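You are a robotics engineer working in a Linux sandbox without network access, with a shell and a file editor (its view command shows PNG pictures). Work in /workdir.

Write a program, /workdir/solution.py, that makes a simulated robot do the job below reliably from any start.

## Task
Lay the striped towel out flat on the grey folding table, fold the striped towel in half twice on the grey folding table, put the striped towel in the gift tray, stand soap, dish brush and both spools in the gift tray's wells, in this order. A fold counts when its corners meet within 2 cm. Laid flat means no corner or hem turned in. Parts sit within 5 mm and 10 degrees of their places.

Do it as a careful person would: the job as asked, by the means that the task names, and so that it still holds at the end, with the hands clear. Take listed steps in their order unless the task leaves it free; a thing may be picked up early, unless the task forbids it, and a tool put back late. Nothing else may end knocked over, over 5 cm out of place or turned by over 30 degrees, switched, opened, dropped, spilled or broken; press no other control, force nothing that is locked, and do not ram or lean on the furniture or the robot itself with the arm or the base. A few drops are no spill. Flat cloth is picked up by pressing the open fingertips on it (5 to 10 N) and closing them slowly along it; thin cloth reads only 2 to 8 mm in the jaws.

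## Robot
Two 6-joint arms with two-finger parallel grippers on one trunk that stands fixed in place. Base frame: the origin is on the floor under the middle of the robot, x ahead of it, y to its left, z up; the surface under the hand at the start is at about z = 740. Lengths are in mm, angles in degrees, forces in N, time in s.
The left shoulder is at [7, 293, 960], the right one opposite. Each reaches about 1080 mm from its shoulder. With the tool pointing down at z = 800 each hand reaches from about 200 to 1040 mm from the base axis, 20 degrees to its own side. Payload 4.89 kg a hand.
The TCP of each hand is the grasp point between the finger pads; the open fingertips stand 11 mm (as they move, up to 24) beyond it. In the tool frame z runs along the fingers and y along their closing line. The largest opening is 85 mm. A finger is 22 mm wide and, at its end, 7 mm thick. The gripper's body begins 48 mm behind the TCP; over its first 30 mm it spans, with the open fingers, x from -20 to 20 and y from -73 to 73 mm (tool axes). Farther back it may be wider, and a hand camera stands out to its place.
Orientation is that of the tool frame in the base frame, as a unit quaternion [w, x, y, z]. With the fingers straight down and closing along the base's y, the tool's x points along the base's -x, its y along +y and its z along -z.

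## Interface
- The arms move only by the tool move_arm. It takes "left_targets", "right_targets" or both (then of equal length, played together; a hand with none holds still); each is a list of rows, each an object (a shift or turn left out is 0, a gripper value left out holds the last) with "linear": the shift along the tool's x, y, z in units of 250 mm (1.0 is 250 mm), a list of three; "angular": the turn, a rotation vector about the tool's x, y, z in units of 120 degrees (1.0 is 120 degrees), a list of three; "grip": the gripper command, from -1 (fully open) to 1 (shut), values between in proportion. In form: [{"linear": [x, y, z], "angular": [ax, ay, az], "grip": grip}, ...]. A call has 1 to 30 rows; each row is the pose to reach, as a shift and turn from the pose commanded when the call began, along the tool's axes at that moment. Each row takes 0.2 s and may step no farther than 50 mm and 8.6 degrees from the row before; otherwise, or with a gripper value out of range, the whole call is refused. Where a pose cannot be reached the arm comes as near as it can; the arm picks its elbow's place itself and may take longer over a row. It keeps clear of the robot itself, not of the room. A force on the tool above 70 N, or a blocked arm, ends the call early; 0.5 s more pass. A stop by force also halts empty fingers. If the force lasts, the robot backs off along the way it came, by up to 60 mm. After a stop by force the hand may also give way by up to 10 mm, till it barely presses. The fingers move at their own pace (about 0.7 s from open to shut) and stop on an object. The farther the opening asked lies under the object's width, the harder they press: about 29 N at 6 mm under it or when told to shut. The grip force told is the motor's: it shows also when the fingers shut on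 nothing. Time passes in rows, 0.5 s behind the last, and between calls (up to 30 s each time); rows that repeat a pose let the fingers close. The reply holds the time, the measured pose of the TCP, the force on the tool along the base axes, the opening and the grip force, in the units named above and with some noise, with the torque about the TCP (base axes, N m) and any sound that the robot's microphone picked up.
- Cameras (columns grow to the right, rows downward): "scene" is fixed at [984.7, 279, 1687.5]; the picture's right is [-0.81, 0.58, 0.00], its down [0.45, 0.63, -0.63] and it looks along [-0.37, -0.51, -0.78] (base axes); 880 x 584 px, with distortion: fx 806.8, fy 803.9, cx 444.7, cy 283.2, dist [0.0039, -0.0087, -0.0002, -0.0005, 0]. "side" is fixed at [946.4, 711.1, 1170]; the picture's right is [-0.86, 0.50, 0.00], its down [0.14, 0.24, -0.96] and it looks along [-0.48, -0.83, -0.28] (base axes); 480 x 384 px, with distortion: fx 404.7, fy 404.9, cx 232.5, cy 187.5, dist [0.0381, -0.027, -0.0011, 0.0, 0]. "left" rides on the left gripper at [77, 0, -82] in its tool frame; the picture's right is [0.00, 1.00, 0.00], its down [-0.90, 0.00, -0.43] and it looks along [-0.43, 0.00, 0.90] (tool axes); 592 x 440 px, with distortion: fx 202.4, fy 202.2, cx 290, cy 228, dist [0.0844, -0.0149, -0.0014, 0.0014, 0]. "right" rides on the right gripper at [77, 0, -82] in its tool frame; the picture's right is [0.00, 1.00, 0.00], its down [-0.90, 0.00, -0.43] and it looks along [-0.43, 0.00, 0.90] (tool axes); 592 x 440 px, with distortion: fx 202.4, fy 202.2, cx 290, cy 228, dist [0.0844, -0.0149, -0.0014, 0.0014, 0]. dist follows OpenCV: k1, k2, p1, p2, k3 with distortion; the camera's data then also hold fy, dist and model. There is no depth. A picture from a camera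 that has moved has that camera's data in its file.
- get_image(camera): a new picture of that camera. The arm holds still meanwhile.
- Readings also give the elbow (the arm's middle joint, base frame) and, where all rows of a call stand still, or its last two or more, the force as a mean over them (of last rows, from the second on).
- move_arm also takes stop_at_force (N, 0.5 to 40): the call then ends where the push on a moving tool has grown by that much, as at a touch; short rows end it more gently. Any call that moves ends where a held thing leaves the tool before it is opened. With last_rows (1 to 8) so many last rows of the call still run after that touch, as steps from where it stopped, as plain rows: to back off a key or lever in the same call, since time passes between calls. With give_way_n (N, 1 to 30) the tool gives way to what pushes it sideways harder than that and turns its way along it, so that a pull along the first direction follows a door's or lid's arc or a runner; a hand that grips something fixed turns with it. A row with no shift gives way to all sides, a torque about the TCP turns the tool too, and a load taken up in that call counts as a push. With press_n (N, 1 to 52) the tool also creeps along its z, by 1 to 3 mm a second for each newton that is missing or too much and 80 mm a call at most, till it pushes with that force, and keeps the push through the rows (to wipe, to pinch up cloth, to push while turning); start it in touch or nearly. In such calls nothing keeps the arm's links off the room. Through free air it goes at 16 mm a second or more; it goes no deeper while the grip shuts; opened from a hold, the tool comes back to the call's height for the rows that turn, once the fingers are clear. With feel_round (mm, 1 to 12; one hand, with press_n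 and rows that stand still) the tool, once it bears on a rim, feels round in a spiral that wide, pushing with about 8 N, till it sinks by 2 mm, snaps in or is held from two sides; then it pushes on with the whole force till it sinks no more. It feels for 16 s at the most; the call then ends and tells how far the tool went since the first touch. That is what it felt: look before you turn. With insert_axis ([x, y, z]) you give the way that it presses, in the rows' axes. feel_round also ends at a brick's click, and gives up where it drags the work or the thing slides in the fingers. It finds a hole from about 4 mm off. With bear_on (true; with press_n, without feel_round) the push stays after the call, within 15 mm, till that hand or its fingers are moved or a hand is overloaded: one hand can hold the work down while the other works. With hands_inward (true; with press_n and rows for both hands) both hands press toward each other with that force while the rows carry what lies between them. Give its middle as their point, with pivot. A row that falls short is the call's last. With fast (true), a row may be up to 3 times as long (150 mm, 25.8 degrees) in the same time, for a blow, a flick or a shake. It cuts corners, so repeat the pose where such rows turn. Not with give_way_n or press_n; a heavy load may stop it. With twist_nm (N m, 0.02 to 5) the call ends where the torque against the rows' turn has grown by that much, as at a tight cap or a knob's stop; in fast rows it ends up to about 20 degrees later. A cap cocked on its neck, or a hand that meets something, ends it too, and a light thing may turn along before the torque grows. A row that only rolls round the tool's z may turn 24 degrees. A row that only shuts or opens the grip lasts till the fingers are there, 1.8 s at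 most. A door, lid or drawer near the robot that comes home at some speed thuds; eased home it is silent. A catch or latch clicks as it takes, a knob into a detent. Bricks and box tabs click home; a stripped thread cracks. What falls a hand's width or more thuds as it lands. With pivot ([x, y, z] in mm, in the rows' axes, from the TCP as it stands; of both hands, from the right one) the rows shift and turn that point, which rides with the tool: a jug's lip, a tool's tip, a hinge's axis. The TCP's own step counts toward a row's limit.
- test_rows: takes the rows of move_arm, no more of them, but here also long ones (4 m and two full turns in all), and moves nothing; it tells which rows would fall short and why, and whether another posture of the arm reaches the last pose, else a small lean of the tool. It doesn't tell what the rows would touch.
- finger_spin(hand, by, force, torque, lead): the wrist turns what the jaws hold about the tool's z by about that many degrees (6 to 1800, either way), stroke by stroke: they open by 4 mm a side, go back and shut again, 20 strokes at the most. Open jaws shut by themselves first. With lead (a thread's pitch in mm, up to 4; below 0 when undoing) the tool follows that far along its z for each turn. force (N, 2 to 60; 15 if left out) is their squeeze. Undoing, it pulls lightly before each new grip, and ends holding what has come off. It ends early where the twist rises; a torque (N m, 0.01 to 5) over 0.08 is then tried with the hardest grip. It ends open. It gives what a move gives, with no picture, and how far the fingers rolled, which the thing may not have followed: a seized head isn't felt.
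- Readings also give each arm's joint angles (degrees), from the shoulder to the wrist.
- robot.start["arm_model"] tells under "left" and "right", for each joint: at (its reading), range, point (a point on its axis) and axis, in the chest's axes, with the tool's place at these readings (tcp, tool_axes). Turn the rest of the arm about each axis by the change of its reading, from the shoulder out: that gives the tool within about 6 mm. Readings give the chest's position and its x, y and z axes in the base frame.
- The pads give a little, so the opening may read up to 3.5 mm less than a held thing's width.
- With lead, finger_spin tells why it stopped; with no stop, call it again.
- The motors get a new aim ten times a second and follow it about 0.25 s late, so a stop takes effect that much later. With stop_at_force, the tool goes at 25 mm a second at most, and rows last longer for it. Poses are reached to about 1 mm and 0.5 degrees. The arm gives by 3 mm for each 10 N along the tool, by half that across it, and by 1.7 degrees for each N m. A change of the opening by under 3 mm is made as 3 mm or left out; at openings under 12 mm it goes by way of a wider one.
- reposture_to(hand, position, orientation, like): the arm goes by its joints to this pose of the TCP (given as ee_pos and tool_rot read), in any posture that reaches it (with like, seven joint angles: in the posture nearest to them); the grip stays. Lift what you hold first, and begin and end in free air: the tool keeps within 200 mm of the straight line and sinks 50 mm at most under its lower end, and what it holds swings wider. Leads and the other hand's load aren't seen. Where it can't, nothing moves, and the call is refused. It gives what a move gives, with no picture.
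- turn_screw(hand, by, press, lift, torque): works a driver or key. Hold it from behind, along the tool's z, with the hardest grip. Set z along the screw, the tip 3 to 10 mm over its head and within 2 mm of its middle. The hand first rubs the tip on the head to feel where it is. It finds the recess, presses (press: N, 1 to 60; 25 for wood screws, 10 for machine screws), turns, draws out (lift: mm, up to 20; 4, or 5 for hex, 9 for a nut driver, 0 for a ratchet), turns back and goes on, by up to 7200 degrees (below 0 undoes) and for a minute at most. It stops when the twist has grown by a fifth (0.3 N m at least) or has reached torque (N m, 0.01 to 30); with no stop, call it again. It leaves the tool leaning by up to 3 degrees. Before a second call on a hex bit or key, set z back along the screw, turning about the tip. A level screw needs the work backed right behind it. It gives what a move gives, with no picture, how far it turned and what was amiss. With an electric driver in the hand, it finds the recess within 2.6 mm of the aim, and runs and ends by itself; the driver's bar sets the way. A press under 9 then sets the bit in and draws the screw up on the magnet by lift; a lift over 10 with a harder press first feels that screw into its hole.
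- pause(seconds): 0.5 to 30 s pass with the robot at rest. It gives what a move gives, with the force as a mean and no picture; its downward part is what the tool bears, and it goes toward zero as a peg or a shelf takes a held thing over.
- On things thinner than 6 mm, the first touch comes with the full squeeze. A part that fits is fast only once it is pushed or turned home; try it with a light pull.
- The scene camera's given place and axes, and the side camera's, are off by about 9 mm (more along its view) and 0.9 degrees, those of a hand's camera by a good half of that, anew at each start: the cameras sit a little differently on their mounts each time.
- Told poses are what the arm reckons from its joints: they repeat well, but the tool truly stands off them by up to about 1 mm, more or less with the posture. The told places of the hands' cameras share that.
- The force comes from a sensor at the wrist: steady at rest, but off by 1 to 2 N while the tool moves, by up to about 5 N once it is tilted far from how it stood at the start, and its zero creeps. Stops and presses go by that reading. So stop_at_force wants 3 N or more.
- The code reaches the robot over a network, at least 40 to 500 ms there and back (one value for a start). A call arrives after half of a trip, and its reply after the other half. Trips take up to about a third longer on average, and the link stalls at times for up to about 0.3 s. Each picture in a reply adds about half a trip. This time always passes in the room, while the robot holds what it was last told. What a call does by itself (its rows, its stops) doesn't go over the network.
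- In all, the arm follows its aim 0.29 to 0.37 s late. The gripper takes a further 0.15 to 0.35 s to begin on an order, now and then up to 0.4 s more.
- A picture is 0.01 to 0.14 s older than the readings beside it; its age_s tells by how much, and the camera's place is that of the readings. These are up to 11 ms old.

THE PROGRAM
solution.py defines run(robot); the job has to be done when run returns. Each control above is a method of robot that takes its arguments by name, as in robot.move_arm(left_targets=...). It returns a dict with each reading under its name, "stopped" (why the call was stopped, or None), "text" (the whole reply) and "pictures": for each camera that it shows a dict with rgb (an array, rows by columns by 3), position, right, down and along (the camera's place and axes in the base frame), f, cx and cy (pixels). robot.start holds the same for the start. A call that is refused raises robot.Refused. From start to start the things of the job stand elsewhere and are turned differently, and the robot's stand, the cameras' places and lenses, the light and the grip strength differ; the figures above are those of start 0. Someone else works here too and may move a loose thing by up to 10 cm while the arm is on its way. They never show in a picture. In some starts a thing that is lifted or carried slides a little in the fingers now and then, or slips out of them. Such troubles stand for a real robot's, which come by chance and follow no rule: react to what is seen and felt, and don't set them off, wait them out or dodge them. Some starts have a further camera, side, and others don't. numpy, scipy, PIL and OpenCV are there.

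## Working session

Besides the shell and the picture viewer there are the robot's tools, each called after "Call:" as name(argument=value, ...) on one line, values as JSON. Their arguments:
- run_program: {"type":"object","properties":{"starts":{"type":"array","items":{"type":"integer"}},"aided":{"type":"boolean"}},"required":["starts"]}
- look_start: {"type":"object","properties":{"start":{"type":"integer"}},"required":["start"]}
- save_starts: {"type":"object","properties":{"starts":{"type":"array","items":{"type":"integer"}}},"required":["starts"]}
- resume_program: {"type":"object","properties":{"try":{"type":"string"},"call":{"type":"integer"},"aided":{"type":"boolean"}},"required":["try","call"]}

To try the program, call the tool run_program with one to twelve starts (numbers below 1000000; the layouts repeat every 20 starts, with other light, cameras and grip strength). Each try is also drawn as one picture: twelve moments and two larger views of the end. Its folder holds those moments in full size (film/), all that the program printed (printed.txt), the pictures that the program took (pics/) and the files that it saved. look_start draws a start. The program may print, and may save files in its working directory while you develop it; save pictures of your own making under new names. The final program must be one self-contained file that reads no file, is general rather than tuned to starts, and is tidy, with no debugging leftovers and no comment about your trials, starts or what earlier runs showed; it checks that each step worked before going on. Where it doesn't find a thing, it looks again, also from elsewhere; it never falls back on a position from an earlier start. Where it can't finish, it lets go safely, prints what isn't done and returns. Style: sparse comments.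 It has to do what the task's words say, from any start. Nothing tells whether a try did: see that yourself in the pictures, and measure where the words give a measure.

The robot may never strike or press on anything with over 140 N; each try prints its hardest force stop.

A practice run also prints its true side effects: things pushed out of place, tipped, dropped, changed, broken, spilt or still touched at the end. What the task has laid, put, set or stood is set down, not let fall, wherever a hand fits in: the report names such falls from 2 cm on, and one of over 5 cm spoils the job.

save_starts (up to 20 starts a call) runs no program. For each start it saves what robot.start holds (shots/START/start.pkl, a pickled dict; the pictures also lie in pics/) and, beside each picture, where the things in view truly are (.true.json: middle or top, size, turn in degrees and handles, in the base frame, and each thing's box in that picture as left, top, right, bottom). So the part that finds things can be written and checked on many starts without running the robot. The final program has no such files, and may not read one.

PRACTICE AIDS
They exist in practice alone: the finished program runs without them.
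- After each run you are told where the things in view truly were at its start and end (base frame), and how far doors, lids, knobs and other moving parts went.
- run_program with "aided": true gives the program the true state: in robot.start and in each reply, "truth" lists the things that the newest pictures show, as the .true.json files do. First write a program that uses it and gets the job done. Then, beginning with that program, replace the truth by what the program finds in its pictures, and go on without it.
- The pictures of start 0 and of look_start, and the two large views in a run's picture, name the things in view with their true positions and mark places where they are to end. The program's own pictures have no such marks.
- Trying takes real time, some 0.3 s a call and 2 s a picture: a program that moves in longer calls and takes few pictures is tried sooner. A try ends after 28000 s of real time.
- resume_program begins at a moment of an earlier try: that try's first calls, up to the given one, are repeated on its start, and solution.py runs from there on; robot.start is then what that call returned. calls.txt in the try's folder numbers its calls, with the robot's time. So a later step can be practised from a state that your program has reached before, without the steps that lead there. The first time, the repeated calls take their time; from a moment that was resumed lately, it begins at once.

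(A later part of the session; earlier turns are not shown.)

```bash
cd /workdir && cat src/70_wells.py src/80_run.py
```

```text
def grip_pose(kind, foot, yaw, lean, axis=Z, opening=np.nan):
    """The hand's pose on a part; the wrist leans from the part's axis toward its camera, so the pads stay along that axis."""
    R = turn(np.cross(Z, axis), np.degrees(np.arccos(axis[2]))) @ axes_of(pose(foot, yaw, lean * heading(yaw + 180)))
    pad = foot + (kind.grip + (8 + 0.16 * abs(lean) if abs(lean) < 60 else 2)) * axis + 3 * (1 - axis[2]) * Z
    return pose_of(pad + (8 - tip_reach(2 * kind.radius)) * R[:, 2], R, yaw, opening)


class Wells:
    """Stands the parts in the tray's wells with the right hand."""

    SPOTS = [(230, 130), (120, 215), (300, 30)]

    def __init__(self, job):
        self.job, self.rig = job, job.rig
        self.tried, self.felt, self.seated, self.stalls = [False] * 4, [0] * 4, [None] * 4, 0

    def survey(self, count):
        """Checks the wells and gives the loose parts; each count looks from other places."""
        rig, job, views, thorough = self.rig, self.job, [], self.stalls > 0
        places = [(330, -200), (190, -20), (50, -190), (-130, -60)] if count % 2 else [(-110, -180), (30, -30), (170, -190), (310, -50)]
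        for xy in sorted(places + [self.SPOTS[count % 2]] * thorough, reverse=bool(rig.at("right")[0] > job.tray.place[0] + 50)):
            options = [("right", 330 - 40 * (count % 2), -25 * (count % 3), lean) for lean in ((0, 0), (0, 12), (-15, 12), (-28, 20))]
            views.append(rig.look_at(job.tray.world(at_height(xy, TABLE)), options))
        views = [v for v in views if v]
        job.find_tray(views)
        for i, kind in enumerate(KINDS):
            part = self.in_well(i)
            shows = self.felt[i] and Part(kind.above(Tray.PLATE - Tray.FLOOR), part.middle).fit(views, (X, Y, Z), (2, 1.5, 1)).score > 0.17
            self.seated[i] = part if shows or self.felt[i] > 1 else None
        loose = []
        for kind in dict.fromkeys(KINDS):
            missing = sum(k is kind and not p for k, p in zip(KINDS, self.seated))
            loose += find_parts(kind, missing, views, job.tray, [p for p in self.seated if p] + loose, thorough)
        return loose

    def in_well(self, index):
        return Part(KINDS[index], at_height(self.job.tray.well(index), Tray.FLOOR + KINDS[index].height / 2))

    def obstacles(self, others):
        """Spheres round the other parts, and round the tray with the towel in it."""
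        xy = np.mgrid[-112:113:16, -112:113:16].reshape(2, -1).T
        top = np.where((np.abs(xy - Tray.BAY[0]) < Tray.BAY[1] - 12).all(1), TABLE + 36, Tray.RIM - 3 * (xy[:, 0] > 50))
        return np.vstack([p.spheres() for p in others] or [np.zeros((1, 4))]), np.c_[self.job.tray.world(np.c_[xy, top - 13]), np.full(len(xy), 13)]

    def grasps(self, part):
        """Ways to take a part, as the hand's pose, its yaw and lean on the part and the part's axis. Failures shuffle their order."""
        kind, ways, chance = part.kind, [], np.random.default_rng(self.stalls)
        yaws = bearing(part.axis) % 15 + np.arange(-240, 150, 15) if part.tilt else range(-180, 91, 30)
        leans = (0, 10, 20, 30, 40, -15, -30) + (45, -45, 55, -55, 70, -70, 90, -90, 110, -110) * (part.tilt > 30)
        for axis, yaw, lean in product([part.axis, -part.axis][:1 + (kind is SPOOL and part.tilt > 60)], yaws, leans):
            hand = grip_pose(kind, part.middle - kind.height / 2 * axis, yaw, lean, axis, 2 * kind.radius + 16)
            lowest = hand[2] - np.abs(axes_of(hand)[2]) @ (11, hand[6] / 2 + 7, tip_reach(hand[6]))
            if length(hand[4:6]) < 48 and lowest > TABLE + 2:
                cost = abs(yaw + 90) / 6 + abs(lean) / (1 + part.tilt / 20) + 15 * (lean < 0) + 30 * (abs(lean) > 60) + abs(axes_of(hand)[2, 1]) * 80
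                ways.append((cost + 10 * max(self.stalls - 2, 0) * chance.random(), hand, yaw, lean, axis))
        return [way[1:] for way in sorted(ways, key=lambda way: way[0])]

    def lanes(self, part, goal, things):
        """Shifts that carry a part round the tray and the things to over the goal; the low ones come first, as it may slip."""
        tray, body, found = self.job.tray, part.spheres(), []
        (x, y), (gx, gy) = tray.local(part.middle), tray.local(goal)
        detours = {vias for out in (175, 220, 270) for n in range(4) for vias in combinations([(x, -out), (out, -out), (out, gy)], n)}
        for height in (12, 38, 84):
            rise, over = (max(TABLE + z - (body[:, 2] - body[:, 3]).min(), 10) for z in (height, max(height, 38)))
            ways = [[(x, y, rise), *((*via, rise) for via in vias), *[(175, gy, rise), (175, gy, over)] * int(gx < 126), (gx, gy, over)] for vias in detours]
            for way in sorted(map(np.array, ways), key=lambda w: np.linalg.norm(np.diff(w, axis=0), axis=1).sum()):
                shifts = tray.world(way) - at_height(part.middle, 0)
                passed = np.vstack([np.linspace(a, b, 2 + int(length(b - a) / 15)) for a, b in zip(shifts, shifts[1:])])
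                if gap((body + np.pad(passed, ((0, 0), (0, 1)))[:, None]).reshape(-1, 4), things) > 7:
                    found.append(shifts)
                    break
        return found

    def routes(self, part, well, way, lanes, things):
        """Poses that carry a part to over its well. One that has fallen goes to a free spot, and is stood there if the hand's lean allows."""
        kind, (grasp, yaw, lean, axis) = part.kind, way
        for shifts, end in product(lanes, (-90, -60, -120, -30, -150, 0, 90)):
            if part.tilt:
                foot = at_height(part.middle + shifts[-1], TABLE + 12)
                last = grip_pose(kind, foot, end, lean)
                if abs(lean) > 60:
                    last = grip_pose(kind, foot + kind.radius * Z, wrap(yaw + end - bearing(axis) + 45) - 45, lean, at_height(heading(end), 0))
                yield [moved(grasp, shift) for shift in shifts] + [moved(last, 45 * Z), last]
            elif self.rig.clearance({"right": grip_pose(kind, at_height(well, Tray.FLOOR), end, lean, Z, 2 * kind.radius + 10)}, things=things, skip=1) > 10:
                yield [grip_pose(kind, part.foot + shift, a, lean) for shift, a in zip(shifts, np.linspace(yaw, end, len(shifts)))]

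    def plan(self, part, well, others):
        """The poses over the part and on it, the route from there and the hand's lean."""
        rig = self.rig
        parts, tray = self.obstacles(others)
        both = np.vstack([parts, tray])
        spot = max((self.job.tray.world((*s, TABLE)) for s in self.SPOTS), key=lambda s: min([130] + [length(s - p.middle) for p in others]))
        lanes = self.lanes(part, spot if part.tilt else well, both)
        for (need, things), way in product(((12, both), (5, both), (5, parts)), self.grasps(part)):
            grasp = way[0]
            above = moved(grasp, -75 * axes_of(grasp)[:, 2], grasp[6])
            if rig.clearance({"right": grasp}, {"right": above}, things=things, skip=1, enough=need) > need:
                for route in self.routes(part, well, way, lanes, parts):
                    if rig.clearance(*({"right": p} for p in (grasp, *route)), things=things, skip=1, enough=5) > 5:
                        return above, grasp, route, way[2]

    def holds(self, kind):
        return abs(self.rig.width("right") - 2 * kind.radius + 2) < 4

    def carry(self, part, index, others, unseen):
        """Takes a part to its well, or back if it does not go in; says whether it went down to the well's floor."""
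        rig, job, kind = self.rig, self.job, part.kind
        on_wood = job.tray.distance(part.middle) < kind.radius
        if part.tilt:
            views = [rig.look_at(part.middle, [("right", far, yaw, lean) for far in (200, 260) for yaw in (-60, 0, -120)]) for lean in ((-25, 5), (0, 25), (20, 10), (0, 0))]
            part = fallen_part(kind, part.middle[:2], [v.masked(others, on_wood) for v in views if v], job.tray)
            job.note("closer t%.0f %.2f" % (part.tilt, part.score), part=part)
            if part.score < 0.45:
                return False
        for _ in range(3):
            plan = self.plan(part, job.tray.well(index), others)
            if not plan:
                job.note("no plan", part=part)
                return False
            above, grasp, route, lean = plan
            rig.travel(TABLE + 115, right=above)
            seen = part if unseen else part.fit([rig.look("right").masked(others if on_wood else [], on_wood)])
            job.note("close %s %.2f y%d l%d t%d z%d" % (seen.middle - part.middle, seen.score, grasp[3], lean, part.tilt, route[0][2] - grasp[2]), part=seen)
            if seen.score < (0.3 if on_wood else 0.55) and not unseen:
                return False
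            shift, part = seen.middle - part.middle, seen
            if length(shift) < 5:
                break
        above, grasp, route[0] = (moved(p, shift, p[6]) for p in (above, grasp, route[0]))
        rig.must({"right": above}, {"right": moved(above, (grasp - above)[:3] * 0.15)})
        if rig.move({"right": grasp}, pace=10, stop_at_force=6):
            rig.move({"right": above})
            return False
        rig.grip(right=2 * kind.radius - 12)
        job.note("gripped %.1f" % rig.width("right"), part=part)
        self.tried[index], seated = True, False
        try:
            carried = self.holds(kind) and not (rig.move({"right": route[0]}, pace=12) or rig.move(*({"right": p} for p in route[1:]), pace=20, hold=1))
            seated = carried and not part.tilt and self.holds(kind) and self.insert(kind, index, route, lean)
        finally:
            self.release(kind, not seated)
        return seated

    def insert(self, kind, index, route, lean):
        rig, job = self.rig, self.job
        tray, fit = job.tray.refine([rig.look("right")], reaches=(6, 4, 2.5, 2))
        job.note("hover %s %.2f" % (tray.place - job.tray.place, fit), kind=kind, foot=rig.at("right") - grip_pose(kind, 0 * Z, route[-1][3], lean)[:3])
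        if fit > 0.35 and length(tray.place - job.tray.place) < 8:
            job.tray = tray
        seat = grip_pose(kind, at_height(job.tray.well(index), Tray.FLOOR), route[-1][3], lean)
        rig.must({"right": moved(seat, (route[-1][2] - seat[2]) * Z)}, hold=1)
        rig.move({"right": moved(seat, -3 * Z)}, pace=3, stop_at_force=4)
        job.note("down %s" % (rig.at("right") - seat[:3]))
        if rig.at("right")[2] > seat[2] + 4:
            rig.move({"right": moved(rig.aim["right"])}, hold=2, press_n=8, feel_round=5, insert_axis=(-rig.axes("right")[2]).tolist())
            job.note("felt %s %s" % (rig.at("right") - seat[:3], rig.state["text"].split("chest axes")[1][60:400]))
        if rig.at("right")[2] > seat[2] + 4 and self.holds(kind):
            rig.move(*({"right": p} for p in route[::-1]), pace=15)
            return False
        return self.holds(kind)

    def release(self, kind, lower):
        """Sets down a part that is still held, then opens and lifts the hand."""
        rig = self.rig
        if lower and self.holds(kind):
            rig.move({"right": moved(rig.aim["right"], (TABLE + 20 - rig.aim["right"][2]) * Z)}, pace=3, stop_at_force=4)
        rig.grip(right=2 * kind.radius + 10)
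        rig.move({"right": moved(rig.aim["right"], 25 * Z)}, {"right": moved(rig.aim["right"], 80 * Z)}, pace=15)

    def fill(self, attempt):
        self.stalls = attempt
        for count in range(attempt, attempt + 16):
            loose = self.survey(count)
            self.job.note("survey %s %s" % ([bool(p) for p in self.seated], [(p.kind.name, p.middle.round().tolist(), round(float(p.tilt)), round(float(p.score), 2)) for p in loose]))
            if all(self.seated):
                return
            index = next(i for i in (0, 1, 3, 2) if not self.seated[i])
            parts = sorted((p for p in loose if p.kind is KINDS[index]), key=lambda p: -p.middle[0])
            # A part that shows nowhere else may be stuck in its well.
            unseen = not parts and self.tried[index] and self.stalls % 3 == 2
            part = self.in_well(index) if unseen else parts[self.stalls // 3 % len(parts)] if parts else None
            done = bool(part) and self.carry(part, index, [p for p in self.seated + loose if p and p is not part], unseen)
            self.felt[index] += done and (unseen or not self.felt[index])
            self.stalls = 0 if done else self.stalls + 1
        raise Trouble("not all parts could be stood in their wells")


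def succeeds(job, step, attempt):
    try:
        step(attempt)
        return True
    except (Trouble, job.rig.robot.Refused, ValueError, IndexError) as trouble:
        print(f"Setback: {trouble}.")
        job.note("setback %s" % trouble, error=trouble)
        job.put_down()
        job.rig.retreat()
        return False


def run(robot):
    job = Job(robot)
    steps = [("finding the gift tray", job.survey_room, 3), ("folding the towel and laying it in the tray", job.place_towel, 12),
             ("standing the parts in their wells", Wells(job).fill, 3)]
    for i, (_, step, tries) in enumerate(steps):
        if not any(succeeds(job, step, attempt) for attempt in range(tries)):
            print("Not done:", "; ".join(name for name, *_ in steps[i:]) + ".")
            return
    job.rig.retreat()
    print("Done.")
```

```bash
cd /workdir && cat src/10_base.py src/20_rig.py src/55_parts.py
```

```text
"""Flatten and fold the striped towel, lay it in the gift tray and stand the four parts in the wells."""
from contextlib import suppress
from copy import copy
from functools import cached_property
from itertools import combinations, permutations, product

import cv2
import numpy as np
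from scipy import ndimage
from scipy.optimize import least_squares
from scipy.spatial.transform import Rotation

HANDS = ("left", "right")
SIDE = {"left": 1, "right": -1}
X, Y, Z = np.eye(3)
TABLE = 740.0


class Trouble(Exception):
    pass


def vec(*values):
    return np.array(values, float)


def unit(v):
    return np.asarray(v, float) / (np.linalg.norm(v) + 1e-12)


def length(v):
    return float(np.linalg.norm(v))


def at_height(p, z):
    return vec(p[0], p[1], z)


def heading(deg):
    return vec(np.cos(np.radians(deg)), np.sin(np.radians(deg)))


def bearing(v):
    return float(np.degrees(np.arctan2(v[1], v[0])))


def wrap(deg):
    return (deg + 180) % 360 - 180


def turn(axis, deg):
    x, y, z = unit(axis)
    K = np.array([[0, -z, y], [z, 0, -x], [-y, x, 0]])
    return np.eye(3) + np.sin(np.radians(deg)) * K + (1 - np.cos(np.radians(deg))) * K @ K


def down(yaw=0.0):
    return turn(Z, yaw) @ np.diag([-1.0, 1.0, -1.0])


def pose(p, yaw=0.0, lean=(0, 0), opening=np.nan):
    """TCP, yaw, the way and angle by which the wrist leans off the vertical, and the opening (nan keeps it)."""
    return vec(*p, yaw, lean[0], lean[1], opening)


def moved(base, by=(0, 0, 0), opening=np.nan):
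    return vec(*(base[:3] + by), *base[3:6], opening)


def axes_of(p):
    return turn((-p[5], p[4], 0), np.hypot(p[4], p[5])) @ down(p[3])


def pose_of(p, R, near, opening=np.nan):
    """The pose with the tool axes R whose yaw is closest to `near`."""
    lean = -unit(R[:2, 2]) * np.degrees(np.arccos(np.clip(-R[2, 2], -1, 1)))
    yaw = bearing((turn((lean[1], -lean[0], 0), length(lean)) @ R)[:, 1]) - 90
    return pose(p, near + wrap(yaw - near), lean, opening)


def tip_reach(opening):
    """How far the fingertips stand beyond the TCP."""
    return np.sqrt(57 ** 2 - (opening / 2 - 5) ** 2) - 32.3


def tipped(tip, yaw, lean):
    """The pose that puts the shut fingertips at a point."""
    p = pose(tip, yaw, lean)
    return moved(p, -tip_reach(0) * axes_of(p)[:, 2])


class Arm:
    JOINTS = [0, 1, 3, 4, 5, 6]

    def __init__(self, start, hand):
        model, chest, axes = start["arm_model"][hand], np.array(start["chest position"]), np.array(start["chest axes"])
        self.zero = np.array(model["at"])[self.JOINTS]
        self.range = np.array(model["range"])[self.JOINTS]
        self.point = chest + np.array(model["point"])[self.JOINTS] @ axes
        self.axis = np.array([unit(a) for a in np.array(model["axis"])[self.JOINTS] @ axes])
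        self.tcp = chest + np.array(model["tcp"]) @ axes
        self.tool = (np.array(model["tool_axes"]) @ axes).T

    def forward(self, q):
        R, t, points, axes = np.eye(3), np.zeros(3), [], []
        for p, a, angle in zip(self.point, self.axis, q - self.zero):
            points.append(R @ p + t)
            axes.append(R @ a)
            S = turn(a, angle)
            R, t = R @ S, R @ (p - S @ p) + t
        return R @ self.tcp + t, R @ self.tool, np.array(points), np.array(axes)

    def solve(self, target, q):
        R = axes_of(target)
        for _ in range(25):
            tcp, tool, points, axes = self.forward(q)
            error = np.r_[target[:3] - tcp, 200 * Rotation.from_matrix(R @ tool.T).as_rotvec()]
            if length(error) < 1:
                inside = np.all((q > self.range[:, 0] + 3) & (q < self.range[:, 1] - 3))
                return q if inside and q[2] > 17 and abs(np.sin(np.radians(q[4]))) > 0.25 else None
            J = np.r_[np.cross(axes, tcp - points).T, 200 * axes.T]
            step = np.degrees(np.linalg.solve(J.T @ J + 20 * np.eye(6), J.T @ error))
            q = q + step * min(1, 23 / np.abs(step).max())

    def spheres(self, q, opening):
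        """Spheres (x, y, z, radius) round the arm and hand; the last eight are the fingertips."""
        tcp, tool, (_, shoulder, elbow, wrist1, wrist2, _), _ = self.forward(q)
        out, head, tip = unit(wrist1 - wrist2), tcp - 242 * tool[:, 2], tip_reach(opening)
        links = [(shoulder, elbow - 131 * out, 62), (elbow - 131 * out, elbow + 15 * out, 62), (elbow, wrist1, 48),
                 (wrist1 + 15 * out, wrist2, 46), (wrist2 - 20 * unit(head - wrist2), head, 46)]
        hand = [((0, 0, -265), (0, 0, -100), 44), ((40, 0, -105), (80, 0, -90), 27), ((-45, 0, -105), (-45, 0, -65), 27)]
        hand += [((0, s * 35, -70), (0, s * (opening / 2 + 14), -35), 19) for s in (-1, 1)]
        hand += [((0, s * (opening / 2 + 4), tip - 32), (0, s * (opening / 2 + 1), tip - 10), 11) for s in (-1, 1)]
        links += [(tcp + tool @ a, tcp + tool @ b, r) for a, b, r in hand]
        return np.vstack([np.c_[np.linspace(a, b, n), np.full(n, r)] for a, b, r in links
                          for n in [2 + int(length(b - a) / r / 0.7)]])


def gap(a, b):
    return (np.linalg.norm(a[:, None, :3] - b[None, :, :3], axis=2) - a[:, None, 3] - b[None, :, 3]).min()


def interpolate(start, legs, pace, angle):
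    """Rows of poses along straight legs; each leg maps hands to poses."""
    rows, now = [], dict(start)
    for leg in legs:
        goal = {h: np.where(np.isnan(leg[h]), now[h], leg[h]) if h in leg else now[h] for h in HANDS}
        steps = max(max(length(d[:3]) / pace, length(d[3:6]) / angle) for d in (goal[h] - now[h] for h in HANDS))
        n = max(1, int(np.ceil(steps - 1e-3)))
        rows += [{h: np.r_[now[h][:6] + i / n * (goal[h] - now[h])[:6], goal[h][6]] for h in HANDS} for i in range(1, n + 1)]
        now = goal
    return rows


class Rig:
    """Moves the hands by absolute poses, plans clear ways and takes pictures."""

    HOME = {"left": pose((400, 420, 1020)), "right": pose((400, -330, 1020))}

    def __init__(self, robot):
        self.robot, self.state = robot, robot.start
        self.arms = {h: Arm(robot.start, h) for h in HANDS}
        self.mounts = {h: np.zeros(6) for h in HANDS}
        self.aim, self.sunk = {}, {h: 0.0 for h in HANDS}
        for h in HANDS:
            self.aim[h] = pose((0, 0, 0), opening=self.width(h) if self.width(h) > 12 else 0)
            self.sync(h)
        self.back = np.inf
        self.wall = min((s[:, 1] - s[:, 3]).min() for s in [self.arms["right"].spheres(self.joints("right"), 85)]) - 20

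    def at(self, hand):
        return np.array(self.state[hand + "_ee_pos"], float)

    def axes(self, hand):
        return Rotation.from_quat(np.roll(self.state[hand + "_tool_rot"], -1)).as_matrix()

    def width(self, hand):
        return self.state[hand + "_gripper_width"]

    def force(self, hand):
        return np.array(self.state[hand + "_force"], float)

    def joints(self, hand):
        return np.array(self.state[hand + "_joint angles"], float)[Arm.JOINTS]

    def commanded(self, hand):
        return self.at(hand) + self.sunk[hand] * self.axes(hand)[:, 2]

    def sync(self, hand):
        self.aim[hand] = pose_of(self.commanded(hand), self.axes(hand), self.aim[hand][3], self.aim[hand][6])

    def move(self, *legs, pace=45.0, hold=0, **options):
        """Runs the legs; returns why the robot stopped early, if it did."""
        hands = [h for h in HANDS if any(h in leg for leg in legs)]
        rows = interpolate(self.aim, legs, pace, 7.5)
        rows += rows[-1:] * hold
        for chunk in np.array_split(rows, -(-len(rows) // 30)):
            targets = {}
            for h in hands:
                p, R = self.commanded(h), self.axes(h)
                targets[h + "_targets"] = [
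                    {"linear": (R.T @ (row[h][:3] - p) / 250).tolist(),
                     "angular": (np.degrees(Rotation.from_matrix(R.T @ axes_of(row[h])).as_rotvec()) / 120).tolist(),
                     "grip": float(np.clip(1 - row[h][6] / 42.5, -1, 1))} for row in chunk]
            self.state = self.robot.move_arm(**targets, **options)
            stopped = self.state["stopped"]
            for h in hands:
                slack = 18 if self.sunk[h] else 8
                self.aim[h], self.sunk[h] = chunk[-1][h], 0.3 * options.get("press_n", 0)
                off = length(self.at(h) - self.aim[h][:3]) > slack or np.trace(self.axes(h).T @ axes_of(self.aim[h])) < 2.995
                if off or stopped or "press_n" in options:
                    self.sync(h)
                if off and not stopped and "press_n" not in options:
                    stopped = "fell short"
            if stopped:
                return stopped

    def must(self, *legs, **options):
        stopped = self.move(*legs, **options)
        if stopped:
            raise Trouble(f"a move ended early ({stopped})")

    def grip(self, **openings):
        self.move({h: moved(self.aim[h], opening=w) for h, w in openings.items()})

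    def clearance(self, *legs, things=None, enough=-np.inf, skip=0):
        """The least room along the legs, leaving out the first `skip` of them; -inf if out of reach."""
        q, now, least = {h: self.joints(h) for h in HANDS}, self.aim, np.inf
        bodies = {h: self.arms[h].spheres(q[h], now[h][6]) for h in HANDS}
        for k, leg in enumerate(legs):
            rows = interpolate(now, [leg], *((250, 50) if k < skip else (50, 16)))
            for row in rows:
                for h in leg:
                    q[h] = self.arms[h].solve(row[h], q[h])
                    if q[h] is None:
                        return -np.inf
                    if k >= skip or row is rows[-1]:
                        bodies[h] = self.arms[h].spheres(q[h], row[h][6])
                if k >= skip or (row is rows[-1] and k == skip - 1):
                    both = np.vstack([bodies[h] for h in leg])
                    least = min(least, gap(*bodies.values()), (both[:, 1] - both[:, 3]).min() - self.wall, self.back - (both[:, 0] + both[:, 3]).max(),
                                *((bodies[h][:-8, 2] - bodies[h][:-8, 3]).min() - TABLE + 8 for h in leg),
                                np.inf if things is None else gap(both, things) + 8)
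                    if least < enough:
                        return least
            now = rows[-1]
        return least

    def travel(self, floor=TABLE + 130, again=True, **goals):
        """Takes hands to poses by a way that is clear, over the height `floor`; the other hand makes room if need be."""
        def raised(p, back=0):
            return moved(p, vec(-back, 0, max(0, floor - p[2])))

        ends = {h: np.r_[raised(p)[:6], p[6]] for h, p in goals.items()}
        low = [h for h in HANDS if self.aim[h][2] < floor - 5]
        rises = [{h: raised(self.aim[h], back) for h in low} for back in (0, 50)]
        rises.append({**self.HOME, **rises[0]})
        singles = [{h: p} for h, p in ends.items()]
        away = {h: self.HOME[h] for h in HANDS if h not in goals}
        routes = [[ends], singles, singles[::-1], [{**away, **ends}], [away, ends], [self.HOME, ends],
                  *([{h: self.HOME[h]}, self.HOME, *order] for h in HANDS for order in (singles, singles[::-1]))]
        sink = {h: p for h, p in goals.items() if p[2] < floor}
        for rise, need, route in product(rises, (25, 8, 0), routes):
            legs = [leg for leg in (rise, *route, sink) if leg]
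            if self.clearance(*legs, enough=need, skip=bool(rise)) >= need:
                if not again:
                    return self.must(*legs)
                return self.move(*legs) and self.travel(floor, False, **goals)
        raise Trouble("no clear way for the hands")

    def retreat(self):
        """Lifts both hands and takes them home, by the joints if no straight way is clear."""
        try:
            self.travel(**self.HOME)
        except Trouble:
            for h in sorted(HANDS, key=lambda h: -self.at(h)[2]):
                self.move({h: moved(self.aim[h], Z * max(0, TABLE + 160 - self.aim[h][2]))})
                with suppress(self.robot.Refused):
                    self.state = self.robot.reposture_to(hand=h, position=self.HOME[h][:3].tolist(), orientation=[0.0, 0.0, 1.0, 0.0],
                                                         like=list(self.robot.start[h + "_joint angles"]))
                    self.aim[h][3], self.sunk[h] = 0, 0.0
                    self.sync(h)

    def view_pose(self, hand, target, distance, yaw=0.0, lean=(0, 0)):
        """A pose from which the target shows in the part of the picture that the fingers leave free."""
        R = axes_of(pose(target, yaw, lean))
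        return pose(target - R @ (distance * unit((-0.15, 0, 1)) + vec(77, 0, -82)), yaw, lean, 85)

    def look(self, hand):
        return View(self.robot.get_image(camera=hand)["pictures"][hand], hand, self.mounts, self.width(hand))

    def look_at(self, target, options):
        """A view of the target by the first of the options (hand, distance, yaw, lean) that has room."""
        for hand, *how in options:
            goal, other = self.view_pose(hand, target, *how), HANDS[hand == "left"]
            if self.clearance({hand: goal, other: self.HOME[other]}, skip=1) > 15:
                self.travel(**{hand: goal})
                return self.look(hand)


class Kind:
    """A round part, as convex pieces (layer, rings of height and radius) from the foot up, and the colours of its two layers."""

    def __init__(self, name, radius, height, grip, colours, pieces):
        self.name, self.radius, self.height, self.grip, self.colours, self.pieces = name, radius, height, grip, np.array(colours), pieces

    def above(self, level):
        pieces = [(layer, [(max(z, level), r) for z, r in rings]) for layer, rings in self.pieces if rings[-1][0] > level]
        return Kind(self.name, self.radius, self.height, self.grip, self.colours, pieces)


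SOAP = Kind("soap", 26.5, 34, 17, [(-0.36, 0.13), (-0.06, 0.06)],
            [(0, [(0, 25), (3, 26.5), (30, 26.5), (34, 23.5)]), (1, [(34, 23)]), (0, [(34.1, 8.5)])])
BRUSH = Kind("dish brush", 22, 63, 18, [(0.08, 0.38), (-0.07, 0.29)],
             [(1, [(0, 21.5), (19, 20)]), (0, [(19, 21), (23, 22), (31, 22), (37, 13)]), (0, [(37, 12.5), (46, 12.5)]),
              (0, [(45, 12.5), (50, 17), (57, 17), (63, 8)])])
SPOOL = Kind("spool", 16, 50, 24, [(-0.24, -0.5), (-0.0, 0.3)],
             [(1, [(0, 16), (6, 16)]), (0, [(6, 14.8), (44, 14.8)]), (1, [(44, 16), (50, 16)])])
KINDS = SOAP, BRUSH, SPOOL, SPOOL


class Part:
    RING = np.array([heading(a) for a in range(0, 360, 15)])

    def __init__(self, kind, middle, axis=Z):
        self.kind, self.middle, self.axis, self.score = kind, np.asarray(middle, float), unit(axis), 0.0
        self.foot = self.middle - kind.height / 2 * self.axis
        self.tilt = round(np.degrees(np.arccos(np.clip(self.axis[2], -1, 1))))

    def spheres(self):
        r, side = min(self.kind.radius, 12), self.RING[::3] @ self.frame()
        return np.array([(*(self.foot + z * self.axis + (self.kind.radius - r) * d), r)
                         for z in np.linspace(r - 2, self.kind.height - r + 2, 4) for d in side])

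    def frame(self):
        first = unit(np.cross(self.axis, X if self.tilt < 45 else Z))
        return np.array([first, np.cross(self.axis, first)])

    def outlines(self, view):
        """The pieces' layers and points in the picture, the farthest first."""
        side = self.RING @ self.frame()
        pieces = self.kind.pieces[::1 if (view.pose()[0] - self.middle) @ self.axis > 0 else -1]
        return [(layer, view.project(np.vstack([self.foot + z * self.axis + r * side for z, r in rings]))) for layer, rings in pieces]

    def draw(self, view, low, size, blur):
        """How much of each pixel of a patch the two layers cover."""
        image = np.zeros((3 * size[1], 3 * size[0], 2), np.uint8)
        for layer, uv in self.outlines(view):
            cv2.fillConvexPoly(image, cv2.convexHull(np.int32(16 * (3 * (uv - low) + 1))), (255 * (1 - layer), 255 * layer), shift=4)
        return cv2.GaussianBlur(np.float32(cv2.resize(image, size, interpolation=cv2.INTER_AREA)) / 255, (0, 0), blur)

    def compare(self, view, blur):
        """A function that gives the colour errors of a part near this one, and the score of this one; None if it hardly shows."""
        uv = np.vstack([uv for _, uv in self.outlines(view)])
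        if np.abs(uv).max() > 2000:
            return None
        margin = 4 + 2 * blur + np.ptp(uv, axis=0).min() / 12
        low, high = np.int32(np.maximum(uv.min(0) - margin, 0)), np.int32(np.minimum(uv.max(0) + margin, view.free.shape[::-1]))
        if min(high - low) < 12 or max(high - low) > 330:
            return None
        size, window = tuple((high - low).tolist()), np.s_[low[1]:high[1], low[0]:high[0]]
        body = self.draw(view, low, size, 0.5).sum(2) > 0.5
        if (body * view.free[window]).sum() < 0.75 * max(body.sum(), 0.6 * cv2.contourArea(cv2.convexHull(np.float32(uv))), 60):
            return None
        used = (cv2.dilate(np.uint8(body), disc(margin)) * view.free[window]) > 0
        seen = np.minimum(cv2.GaussianBlur(view.chroma[window], (0, 0), blur * 0.7)[used], view.limit)

        def explain(part):
            cover = np.c_[part.draw(view, low, size, np.hypot(0.7 * blur, 1))[used], np.ones(len(seen))]
            colours = np.linalg.solve(cover.T @ cover + np.diag([3, 3, 0]), cover.T @ seen)
            return seen - cover @ colours, colours[:2] + colours[2], cover[:, :2].sum(0) / body.sum()

        errors, colours, shares = explain(self)
        weight = 1 / np.sqrt(1 + (errors ** 2).sum(1, keepdims=True) / (4 * (errors ** 2).sum(1).mean()))
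        shade = np.clip(np.median(np.r_[seen[~body[used], 1], 0]) + 0.04, 0, 0.22)
        off = np.linalg.norm(colours - np.minimum(self.kind.colours + np.linspace((0, 0), (0, shade), 3)[:, None], view.limit), axis=2)
        off = np.maximum(off - 0.3 * np.linalg.norm(self.kind.colours, axis=1), 0) @ shares
        score = 1 - errors.var(0).sum() / seen.var(0).sum() - 5 * off.min()
        return (lambda part: (weight * explain(part)[0]).ravel() / np.sqrt(len(seen) * seen.var(0).sum()) * len(seen) ** 0.25), score

    def fit(self, views, ways=(X, Y), blurs=(4, 4, 3, 2, 1.2, 1), turns=False):
        """The part shifted along the ways, and turned if so asked, so that it matches the views."""
        def changed(part, x):
            return Part(self.kind, part.middle + x[:len(ways)] @ ways, part.axis + (0.04 * x[-2:] @ part.frame() if turns else 0))

        part, steps = self, 0.6 * np.eye(len(ways) + 2 * turns)
        for blur in blurs:
            tests = [t for v in views for t in [part.compare(v, blur)] if t]
            if not tests:
                return part
            errors = [np.concatenate([t[0](changed(part, x)) for t in tests]) for x in (0 * steps[0], *steps, *-steps)]
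            J = (np.array(errors[1:len(steps) + 1]) - errors[len(steps) + 1:]).T / 1.2
            part = changed(part, np.clip(-1.2 * np.linalg.solve(J.T @ J + 1e-5 * np.eye(len(steps)), J.T @ errors[0]), -7, 7))
        scores = [t[1] for v in views for t in [part.compare(v, 1.5)] if t]
        part.score = np.mean(sorted(scores)[(len(scores) - 1) // 2:]) if scores else 0
        return part


def hints(kind, views, grid):
    """Places where a patch of about the kind's size stands out in one of its colours, the clearest first."""
    found = []
    for colour, height, out in ((kind.colours[0], 0.6, 0.9 - 0.5 * (kind is BRUSH)), (kind.colours[int(kind is SPOOL)], 1, 0)):
        best, points = np.zeros(grid.shape, np.float32), grid.points(TABLE + height * kind.height)
        for view in views:
            toward = (view.pose()[0] - points) * (1, 1, 0)
            values, seen = view.sample(view.chroma, points + out * kind.radius * toward / np.maximum(np.linalg.norm(toward, axis=2, keepdims=True), 60))
            wanted = np.minimum(colour, view.limit)
            likeness = np.float32(np.clip(1 - np.linalg.norm(np.minimum(values, view.limit) - wanted, axis=2) / max(length(wanted), 0.05), 0, 1) * seen)
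            inner, outer = (cv2.GaussianBlur(likeness, (0, 0), k * kind.radius / grid.step) for k in (0.6, 1.5))
            best = np.maximum(best, inner - outer)
        found += [(best[i, j], grid.xy((i, j))) for i, j in np.argwhere((best == cv2.dilate(best, disc(20 / grid.step))) & (best > 0.07))]
    return [xy for _, xy in sorted(found, key=lambda f: -f[0])]


def fallen_part(kind, xy, views, tray):
    """The part near a place, however it lies or leans."""
    ground = TABLE + 15 * (tray.distance(xy) == 0)
    guesses = [Part(kind, at_height(xy, ground + kind.radius + 8 * (tilt < 90)), turn(Z, a) @ turn(Y, tilt) @ Z)
               for tilt, step in ((0, 360), (40, 60), (90, 30)) for a in range(0, 360, step)]
    for ways, blurs, turns, count in (((X, Y), (5, 4), False, 5), ((X, Y), (4, 3, 3), True, 2), ((X, Y, Z), (3, 3, 2, 1.5, 1.2, 1), True, 1)):
        guesses = sorted((p.fit(views, ways, blurs, turns) for p in guesses), key=lambda p: -p.score)[:count]
    part = guesses[0]
    if part.tilt < 9:
        return Part(kind, part.middle).fit(views, (X, Y, Z), (1.2, 1))
    if abs(part.tilt - 90) < 12 and part.middle[2] < TABLE + kind.radius + 5:
        return Part(kind, at_height(part.middle, TABLE + kind.radius), at_height(part.axis, 0)).fit(views, blurs=(1.2, 1))
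    return part


def find_parts(kind, count, views, tray, known, thorough):
    """Up to `count` parts of a kind outside the wells: those that stand on the table, and if `thorough` any others."""
    found, grid = [], Grid(tray.place[:2] + (110, -50), vec(400, 330), 3)
    for fallen, on_wood in ((False, False), (True, False), (True, True))[:1 + 2 * thorough]:
        if len(found) == count:
            break
        shown = [v.masked(known + found if fallen else [], on_wood) for v in views]
        places = [xy for xy in hints(kind, shown, grid) if (tray.distance(xy) < kind.radius) == on_wood]
        for xy in [xy for xy in places if all(length(xy - p.middle[:2]) > p.kind.radius + 8 for p in found + known)][:4 if fallen else 14]:
            if len(found) < count and all(length(xy - p.middle[:2]) > p.kind.radius + 8 for p in found):
                part = fallen_part(kind, xy, shown, tray) if fallen else Part(kind, at_height(xy, TABLE + kind.height / 2)).fit(shown)
                if part.score > (0.5 if on_wood else 0.68) and all(length(part.middle - p.middle) > 28 for p in found + known):
                    found.append(part)
    return found
```

```bash
cd /workdir && sed -n 1,300p src/60_job.py
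```

```text
class Job:
    def __init__(self, robot):
        self.rig = Rig(robot)

    def survey_room(self, _):
        """Finds the tray, calibrates both hand cameras on it, and finds the wall and the table's near edge."""
        rig = self.rig
        views = [View(rig.state["pictures"][h], h, rig.mounts) for h in HANDS if h in rig.state.get("pictures", {})]
        sights = [Tray.sight(v) for v in views]
        for hand, x, y in (("right", 520, -300), ("left", 560, 0), ("right", 700, -300), ("left", 560, 300)):
            if max((s[1] for s in sights), default=0) > 0.65:
                break
            rig.travel(**{hand: pose((x, y, 1060), opening=85)})
            views.append(rig.look(hand))
            sights.append(Tray.sight(views[-1]))
        self.tray, fit = max(sights, key=lambda s: s[1])
        if fit < 0.5:
            raise Trouble("the gift tray was not found")
        for attempt in range(3):
            middle = self.tray.world(vec(35, 0, Tray.PLATE))
            plans = [("right", 300, 0, (0, 0)), ("right", 230, 0, (-20, 10)), ("right", 250, 80, (0, 20)), ("right", 230, 140, (-15, 5)),
                     ("left", 300, 0, (0, 25)), ("left", 270, 80, (-10, 35)), ("left", 250, -70, (-15, 20))]
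            for hand, distance, yaw, lean in plans:
                views.append(rig.look_at(middle, [(hand, distance + k, yaw, np.add(lean, (-k / 5, k / 3))) for k in (0, 25, 50)]))
            rig.travel(left=pose(at_height(middle[:2] + (60, 370), 1020), opening=85), right=pose(at_height(middle[:2] - (60, 0), 1060), opening=85))
            views = [v for v in views if v] + [rig.look(h) for h in HANDS]
            tray, fit = self.tray.refine(views, rig.mounts)
            if fit > 0.7:
                self.tray = tray
                break
            self.tray, views = Tray.sight(views[-1])[0], []
            rig.mounts.update({h: np.zeros(6) for h in HANDS})
        else:
            raise Trouble("the cameras could not be checked against the tray")
        x, y = self.tray.place[:2]
        rig.wall = y - 128 - self.step_in(views, (x + 50, y - 140), -Y, 450, 150, 1)
        self.edge = x - 127 - self.step_in(views, (x - 135, y + 150), -X, 250, 250, -1)
        rig.back = self.edge + 690
        self.middle = vec(np.clip(560, self.edge + 200, self.edge + 330), y + 126 + LONG / 2 + 65)
        self.rest = vec(max(590, self.edge + 190), self.middle[1])

    def find_tray(self, views):
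        """Follows the tray, which may have been pushed."""
        tray, fit = self.tray.refine(views, reaches=(8, 5, 3, 2.5))
        self.note("tray %s %.2f" % (tray.place - self.tray.place, fit))
        if fit < 0.45:
            tray, fit = max((Tray.sight(v)[0].refine(views) for v in views), key=lambda f: f[1])
        if fit > 0.45:
            self.tray = tray

    def check_tray(self):
        self.find_tray([self.rig.look_at(self.tray.world((35, 0, Tray.PLATE)), [("right", 300, 0, (lean, 0)) for lean in (0, -20, 20)])])

    @staticmethod
    def step_in(views, origin, way, far, wide, sign):
        """How far from the origin, along the way, a straight line crosses at which the table turns brighter (sign 1) or darker."""
        points = at_height(origin, TABLE) + np.arange(0, far, 2)[:, None, None] * way + np.arange(-wide, wide, 4)[:, None] * np.cross(way, Z)
        rises = []
        for view in views:
            values, seen = view.sample(view.log.mean(2), points)
            rises.append(np.where(seen[6:] & seen[:-6], sign * (values[6:] - values[:-6]), np.nan))
        rises = np.ma.masked_invalid(np.hstack(rises))
        return 2 * np.argmax(np.ma.median(rises, axis=1).filled(0) * (rises.count(1) > 40)) + 6

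    def off_table(self, points):
        return (points[..., 0] < self.edge - 10) | (points[..., 1] < self.tray.place[1] - 110)

    def see_towel(self, near=None, hands=HANDS):
        """Looks with the given hands, and again from elsewhere until all of the towel shows."""
        rig, views = self.rig, []
        centre, cloth = self.middle if near is None else near, None
        for shift in ((0, 0), (0, 0), (-130, 0), (130, 0), (0, 200), (0, -200)):
            for k in (1, 0.9, 0.8, 0.6, 0.4):
                x, y = k * (centre + shift) + (1 - k) * vec(500, 0)
                goals = {h: pose((x + 35, y + SIDE[h] * 120 * (len(hands) - 1), 1010), opening=85) for h in hands}
                if rig.clearance(goals, skip=1) > 10:
                    rig.travel(**goals)
                    views += [rig.look(h) for h in hands]
                    break
            cloth = Cloth(views, self.middle - (0, 35), vec(380, 495), self.off_table)
            if cloth.whole or (len(hands) == 1 and cloth.area > 4000):
                break
            if cloth.area > 1000:
                centre = (cloth.points.min(0) + cloth.points.max(0)) / 2
        if cloth.area < 4000:
            raise Trouble("the striped towel was not found")
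        cloth.views = views
        return cloth

    def pinch(self, grasps, force=8, thick=False):
        """Presses the open fingertips on the cloth and shuts them slowly; grasps map hands to (pose, slide while closing)."""
        rig = self.rig
        rig.must({h: moved(p, (TABLE + tip_reach(p[6]) + (16 if thick else 7) - p[2]) * Z, p[6]) for h, (p, _) in grasps.items()}, pace=30, hold=thick)
        for rows in (7 if thick else 3, 4, 4):
            rig.move({h: moved(rig.aim[h]) for h in grasps}, hold=rows, press_n=force)
            if all(rig.force(h)[2] > 0.6 * force for h in grasps):
                break
        rig.move(*({h: moved(p, at_height(np.multiply(t, slide), (tip_reach(w) - tip_reach(p[6])) / 2), w)
                    for h, (_, slide) in grasps.items() for p in [rig.aim[h]] for w in [(1 - t) * p[6]]} for t in (0.25, 0.5, 0.75, 1, 1)), press_n=force)
        return all(rig.width(h) > 0.8 for h in grasps)

    def unpinch(self, ways, opening):
        """Opens the fingers pressed on the cloth, so that one stays and the other draws the cloth out along its way."""
        rig = self.rig
        rig.move({h: moved(rig.aim[h]) for h in ways}, hold=5, press_n=6)
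        rig.move(*({h: moved(rig.aim[h], at_height(w / 2 * way, tip_reach(w) - tip_reach(0)), w) for h, way in ways.items()}
                   for w in np.linspace(16, opening, 4)), press_n=6)

    def stroke(self, places, shifts, force=5):
        """Presses the shut fingertips on the cloth at two places and slides them by the shifts; a hand with none pins the cloth."""
        rig, options = self.rig, []
        for order, turned in product(((0, 1), (1, 0)), product((0, 60, -60), repeat=2)):
            start = {h: pose(at_height(places[i], TABLE + tip_reach(0) + 7), yaw, opening=0) for h, i, yaw in zip(HANDS, order, turned)}
            end = {h: moved(start[h], at_height(shifts[i], 0)) for h, i in zip(HANDS, order)}
            options.append((min(rig.clearance(start, end, skip=1, enough=0), 25) - sum(map(abs, turned)) / 30, order, start))
            if options[-1][0] > 20:
                break
        room, order, start = max(options, key=lambda o: o[0])
        if room < 0 or min(self.tray.distance(np.add(places, shifts))) < 20:
            return False
        rig.travel(TABLE + 70, **{h: moved(p, 30 * Z, 0) for h, p in start.items()})
        rig.must(start, pace=30)
        sliding = {h: at_height(shifts[i], 0) for h, i in zip(HANDS, order) if length(shifts[i])}
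        for h in set(HANDS) - set(sliding):
            rig.move({h: moved(rig.aim[h])}, hold=5, press_n=16, bear_on=True)
        rig.move({h: moved(rig.aim[h]) for h in sliding}, hold=3, press_n=force)
        rig.move({h: moved(rig.aim[h], shift) for h, shift in sliding.items()}, pace=8, hold=1, press_n=force)
        rig.move({h: moved(rig.aim[h], 45 * Z) for h in HANDS}, pace=25)
        return True

    def grasp_poses(self, xy, yaws, opening):
        if max(self.tray.distance(xy) - 8, self.tray.depth_in_bay(xy)) < opening / 2 + 14 or xy[0] < self.edge + 25:
            return []
        return [pose(at_height(xy, TABLE + 40), yaw, opening=opening) for yaw in sorted(yaws, key=abs) if abs(yaw) < 215]

    def hang_out(self, places, skip=0, opening=44, force=9):
        """Hangs the towel from one of the places (point, closing line) and draws it out, so that its farthest corner trails."""
        rig = self.rig
        for k in range(0, 90, 15):
            x, start = max(520, self.edge + 135) - k, max(self.tray.place[1] + 165, -90) + k
            top = pose((x, start, 1250))
            if rig.clearance({"left": moved(top, 12 * Z), "right": rig.HOME["right"]}, skip=1) > 5:
                break
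        options, rests = [], [moved(rig.HOME["right"], by) for by in (0 * Z, vec(-40, -120, 0))]
        for xy, way in places:
            for rest, grasp in product(rests, self.grasp_poses(xy, bearing(way) + vec(-270, -90, 90, 270), opening) if xy is not None else ()):
                if rig.clearance({"left": grasp, "right": rest}, {"left": top}, skip=1, enough=5) > 5:
                    options.append((grasp, rest))
                    break
        if not options:
            raise Trouble("no part of the towel can be reached")
        grasp, rest = options[skip % len(options)]
        rig.travel(left=moved(grasp, 60 * Z, opening), right=rest)
        if not self.pinch({"left": (grasp, (0, 0))}, force, thick=True):
            return False
        rise = moved(rig.aim["left"], 140 * Z)
        if rig.move({"left": rise}, {"left": top}, pace=40, hold=4) or rig.width("left") < 0.8:
            return False
        path = [{"left": pose((x, start + ahead, z))} for ahead, z in ((15, 1215), (150, 1150), (530, TABLE + 105))]
        return not rig.move(*path, pace=36) and rig.width("left") > 0.8

    def take_trailing_tip(self):
        rig = self.rig
        held = rig.at("left")[:2]
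        cloth, beyond = self.see_towel(held - (0, 350), ["right"]), held + (0, 150)
        tip = cloth.points[np.linalg.norm(cloth.points - beyond, axis=1).argmax()]
        corners = [c for c in cloth.corners() if c.score > 0.84 and length(c.xy - beyond) > length(tip - beyond) - 40]
        self.note("trailing", cloth, corners)
        xy, way = cloth.spot(corners[0].xy if corners else tip, 44, unit(held - tip))
        for grasp in self.grasp_poses(xy, [wrap(bearing(way) - 90)], 44) if xy is not None else ():
            if rig.clearance({"right": moved(grasp, 90 * Z, 44)}, {"right": grasp}, enough=5) > 5:
                rig.must({"right": moved(grasp, 90 * Z, 44)})
                return self.pinch({"right": (grasp, 22 * way)}, thick=True)

    def take_pair(self, cloth, ends, opening):
        """Pinches a hem at both ends; gives the side, along x, on which the towel will hang from the hands."""
        rig, options = self.rig, []
        places = [(c.at(17 + opening / 2, 10), c.along) if c.score else cloth.spot(c.at(25, 8), opening, c.along) for c in ends]
        if any(xy is None for xy, _ in places):
            return 0
        for order in ((0, 1), (1, 0)):
            choices = []
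            for h, i in zip(HANDS, order):
                xy, way = places[i]
                yaw = wrap(bearing(way) + 90 * SIDE[h])
                choices.append(self.grasp_poses(xy, [yaw, yaw - 360 * np.sign(yaw)], opening))
            for pair in product(*choices):
                grasps = dict(zip(HANDS, pair))
                span = length(pair[0][:2] - pair[1][:2]) - 45
                room = rig.clearance(grasps, {h: moved(p, 100 * Z) for h, p in grasps.items()}, self.holding(span, self.middle, 1040), skip=1, enough=5)
                if room > 5:
                    options.append((abs(pair[0][3]) + abs(pair[1][3]) - 3 * min(room, 30), order, grasps))
        if not options:
            return 0
        _, order, grasps = min(options, key=lambda o: o[0])
        rig.travel(**{h: moved(p, 60 * Z, opening) for h, p in grasps.items()})
        if not self.pinch({h: (grasps[h], opening / 2 * places[i][1]) for h, i in zip(HANDS, order)}, thick=not ends[1].score):
            return 0
        yaw = grasps[HANDS[order.index(0)]][3]
        return np.sign(ends[0].inward @ heading(yaw))

    @staticmethod
    def holding(span, xy, z, lean=0):
        return {h: pose((xy[0], xy[1] + SIDE[h] * span / 2, z), 0, (lean, 0)) for h in HANDS}

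    def stretch_and_lay(self, side, across=False, over=False):
        """Draws the towel taut between the hands and drags it down so that it trails to the given side; gives the span."""
        rig = self.rig
        span = length(rig.at("left")[:2] - rig.at("right")[:2]) - 5
        x, y = self.middle + (0, 30 * across)
        lift = [{h: moved(rig.aim[h], Z * max(0, TABLE + 125 - rig.aim[h][2])) for h in HANDS}, self.holding(span, (x, y), 1045)]
        if rig.clearance(*lift, skip=1, enough=5) < 5 or rig.move(*lift, pace=36):
            return 0
        if "force" not in str(rig.move(self.holding(480, (x, y), 1045), pace=5, stop_at_force=3.5)) or min(map(rig.width, HANDS)) < 0.8:
            return 0
        span = rig.at("left")[1] - rig.at("right")[1] - 4
        self.note("span %.0f" % span)
        y = max(y, self.tray.place[1] + 126 + span / 2 + 95)
        end = x - side * (WIDE / 2 - 20)
        for run, lean in ((390, 0), (390, -12), (390, -24), (340, -24), (280, -24)):
            path = [self.holding(span, (max(end + side * run * k, 270), y), z, lean * k)
                    for k, z in ((1, 1015), (0.62, 955), (0.08, TABLE + 72), (0, TABLE + 62))]
            if rig.clearance(*path, enough=0) > 0:
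                break
        if rig.move(path[0], pace=30, hold=2) or rig.move(*path[1:], pace=30):
            return 0
        if over:
            rig.move(self.holding(span - 20, (end - side * 25, y), TABLE + 40), pace=12)
            return span
        # The last bit goes back and inward, which sweeps the hanging corners out from under the hem.
        if rig.move(self.holding(span - 50, (end + side * 12, y), TABLE + 29), pace=12):
            return 0
        rig.move({h: moved(rig.aim[h]) for h in HANDS}, hold=4, press_n=6)
        spread = ((0, 8, 12), (0, 16, 24), (0, 24, 36), (0, 30, 46), (8, 37, 46), (15, 44, 46), (22, 50, 46), (27, 53, 46))
        rig.move(*({h: moved(rig.aim[h], vec(-side * back, SIDE[h] * out, tip_reach(w) - tip_reach(0)), w) for h in HANDS}
                   for back, out, w in spread), press_n=6)
        return span

    def flatten(self):
        """Hangs the towel by a hem and lays it down again until it lies flat; gives its corners."""
        rig, hung, stalls, best, last, narrow = self.rig, 0, 0, 0, None, 0
        for attempt in range(40):
            cloth, under = self.see_towel(), False
            ring = cloth.sheet()
            self.note("flatten %d %.2f" % (attempt, cloth.area / LONG / WIDE), cloth, cloth.corners())
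            if ring is not None:
                ring, under = self.smooth(ring, 4 + attempt / 6)
                if ring is not None:
                    return ring
                cloth = self.see_towel()
            corners = cloth.corners()
            stalls, best = (0, cloth.area) if cloth.area > 1.04 * best else (stalls + 1, best)
            good = [c for c in corners if c.score > 0.85]
            pairs = [(a.score + b.score + length(a.xy - b.xy) / LONG + 0.2 * (a.whole + b.whole), (a, b))
                     for a, b in combinations(good, 2) if a.hem == b.hem and 190 < length(a.xy - b.xy) < LONG + 20]
            for corner in good:
                end, run = cloth.hem_end(corner)
                if run > 290:
                    pairs.append((corner.score + 0.7 + run / LONG, (corner, end)))
            side = 0
            for _, ends in sorted(pairs, key=lambda p: 0.05 * (p[1][0].hem == last) - p[0]) if narrow < 2 and stalls < 2 + 3 * (best > 0.85 * LONG * WIDE) else ():
                side = self.take_pair(cloth, ends, 30 if stalls and best < 0.65 * LONG * WIDE else 40)
                if side or rig.aim["left"][6] == 0:
                    self.note("pair %s %s side %d under %d" % (ends[0].xy, ends[1].xy, side, under))
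                    last = ends[0].hem
                    break
            if side:
                # Cloth that is tucked under the towel comes free when the towel is turned over.
                span = self.stretch_and_lay(-side if under else side, over=under)
                narrow = narrow + 1 if span < 265 and best > 0.7 * LONG * WIDE and not under else 0
            elif rig.aim["left"][6] > 0:
                places = [(c.at(32, 15), c.along) for c in corners if c.score > 0.86]
                places += [cloth.spot(tip, 44) for tip in (*cloth.tips(), cloth.points.mean(0))]
                if self.hang_out(places, hung // 2) and self.take_trailing_tip():
                    self.stretch_and_lay(1, across=True)
                hung, stalls, best, last, narrow = hung + 1, 0, 0, None, 0
            self.put_down()
        raise Trouble("the towel could not be laid flat")

    def unfold(self):
        """Opens a folded towel by its two uppermost corners, which share a hem: a small, light pinch takes one layer alone."""
        rig = self.rig
        for opening in (27, 30):
            pack = Pack(self.see_towel())
            if pack.size[0] > 0.6 * LONG or abs(pack.along[0]) > 0.5:
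                return
            if self.tray.distance(pack.middle) < 30:
                self.carry_packet(pack)
                pack = Pack(self.see_towel())
            top = self.top_corner(pack.corner(1, 0), TABLE + 10)
            below = top.shifted(-np.clip(top.overhang, 0, 20) / 2 @ [top.along, top.inward])
            first, *seconds = (pose(at_height(c.at(inset + w / 2, 13), TABLE + 40), bearing(c.along) + 90, opening=w)
                               for c, inset, w in ((top, 3, opening), (below, 8, 30), (below, 12, 36)))
            aside = pose(at_height(top.at(122, 132), TABLE + 85), first[3])
            if rig.clearance({**rig.HOME, "right": first}, {"right": aside}, {"left": moved(seconds[1], 70 * Z, 36)}, {"left": seconds[1]}, skip=1, enough=0) < 0:
                return
            rig.travel(**{**rig.HOME, "right": moved(first, 50 * Z, opening)})
            held = self.pinch({"right": (first, (0, 0))}, 6, thick=True)
            self.note("unfold first %.1f" % rig.width("right"))
            if held:
```

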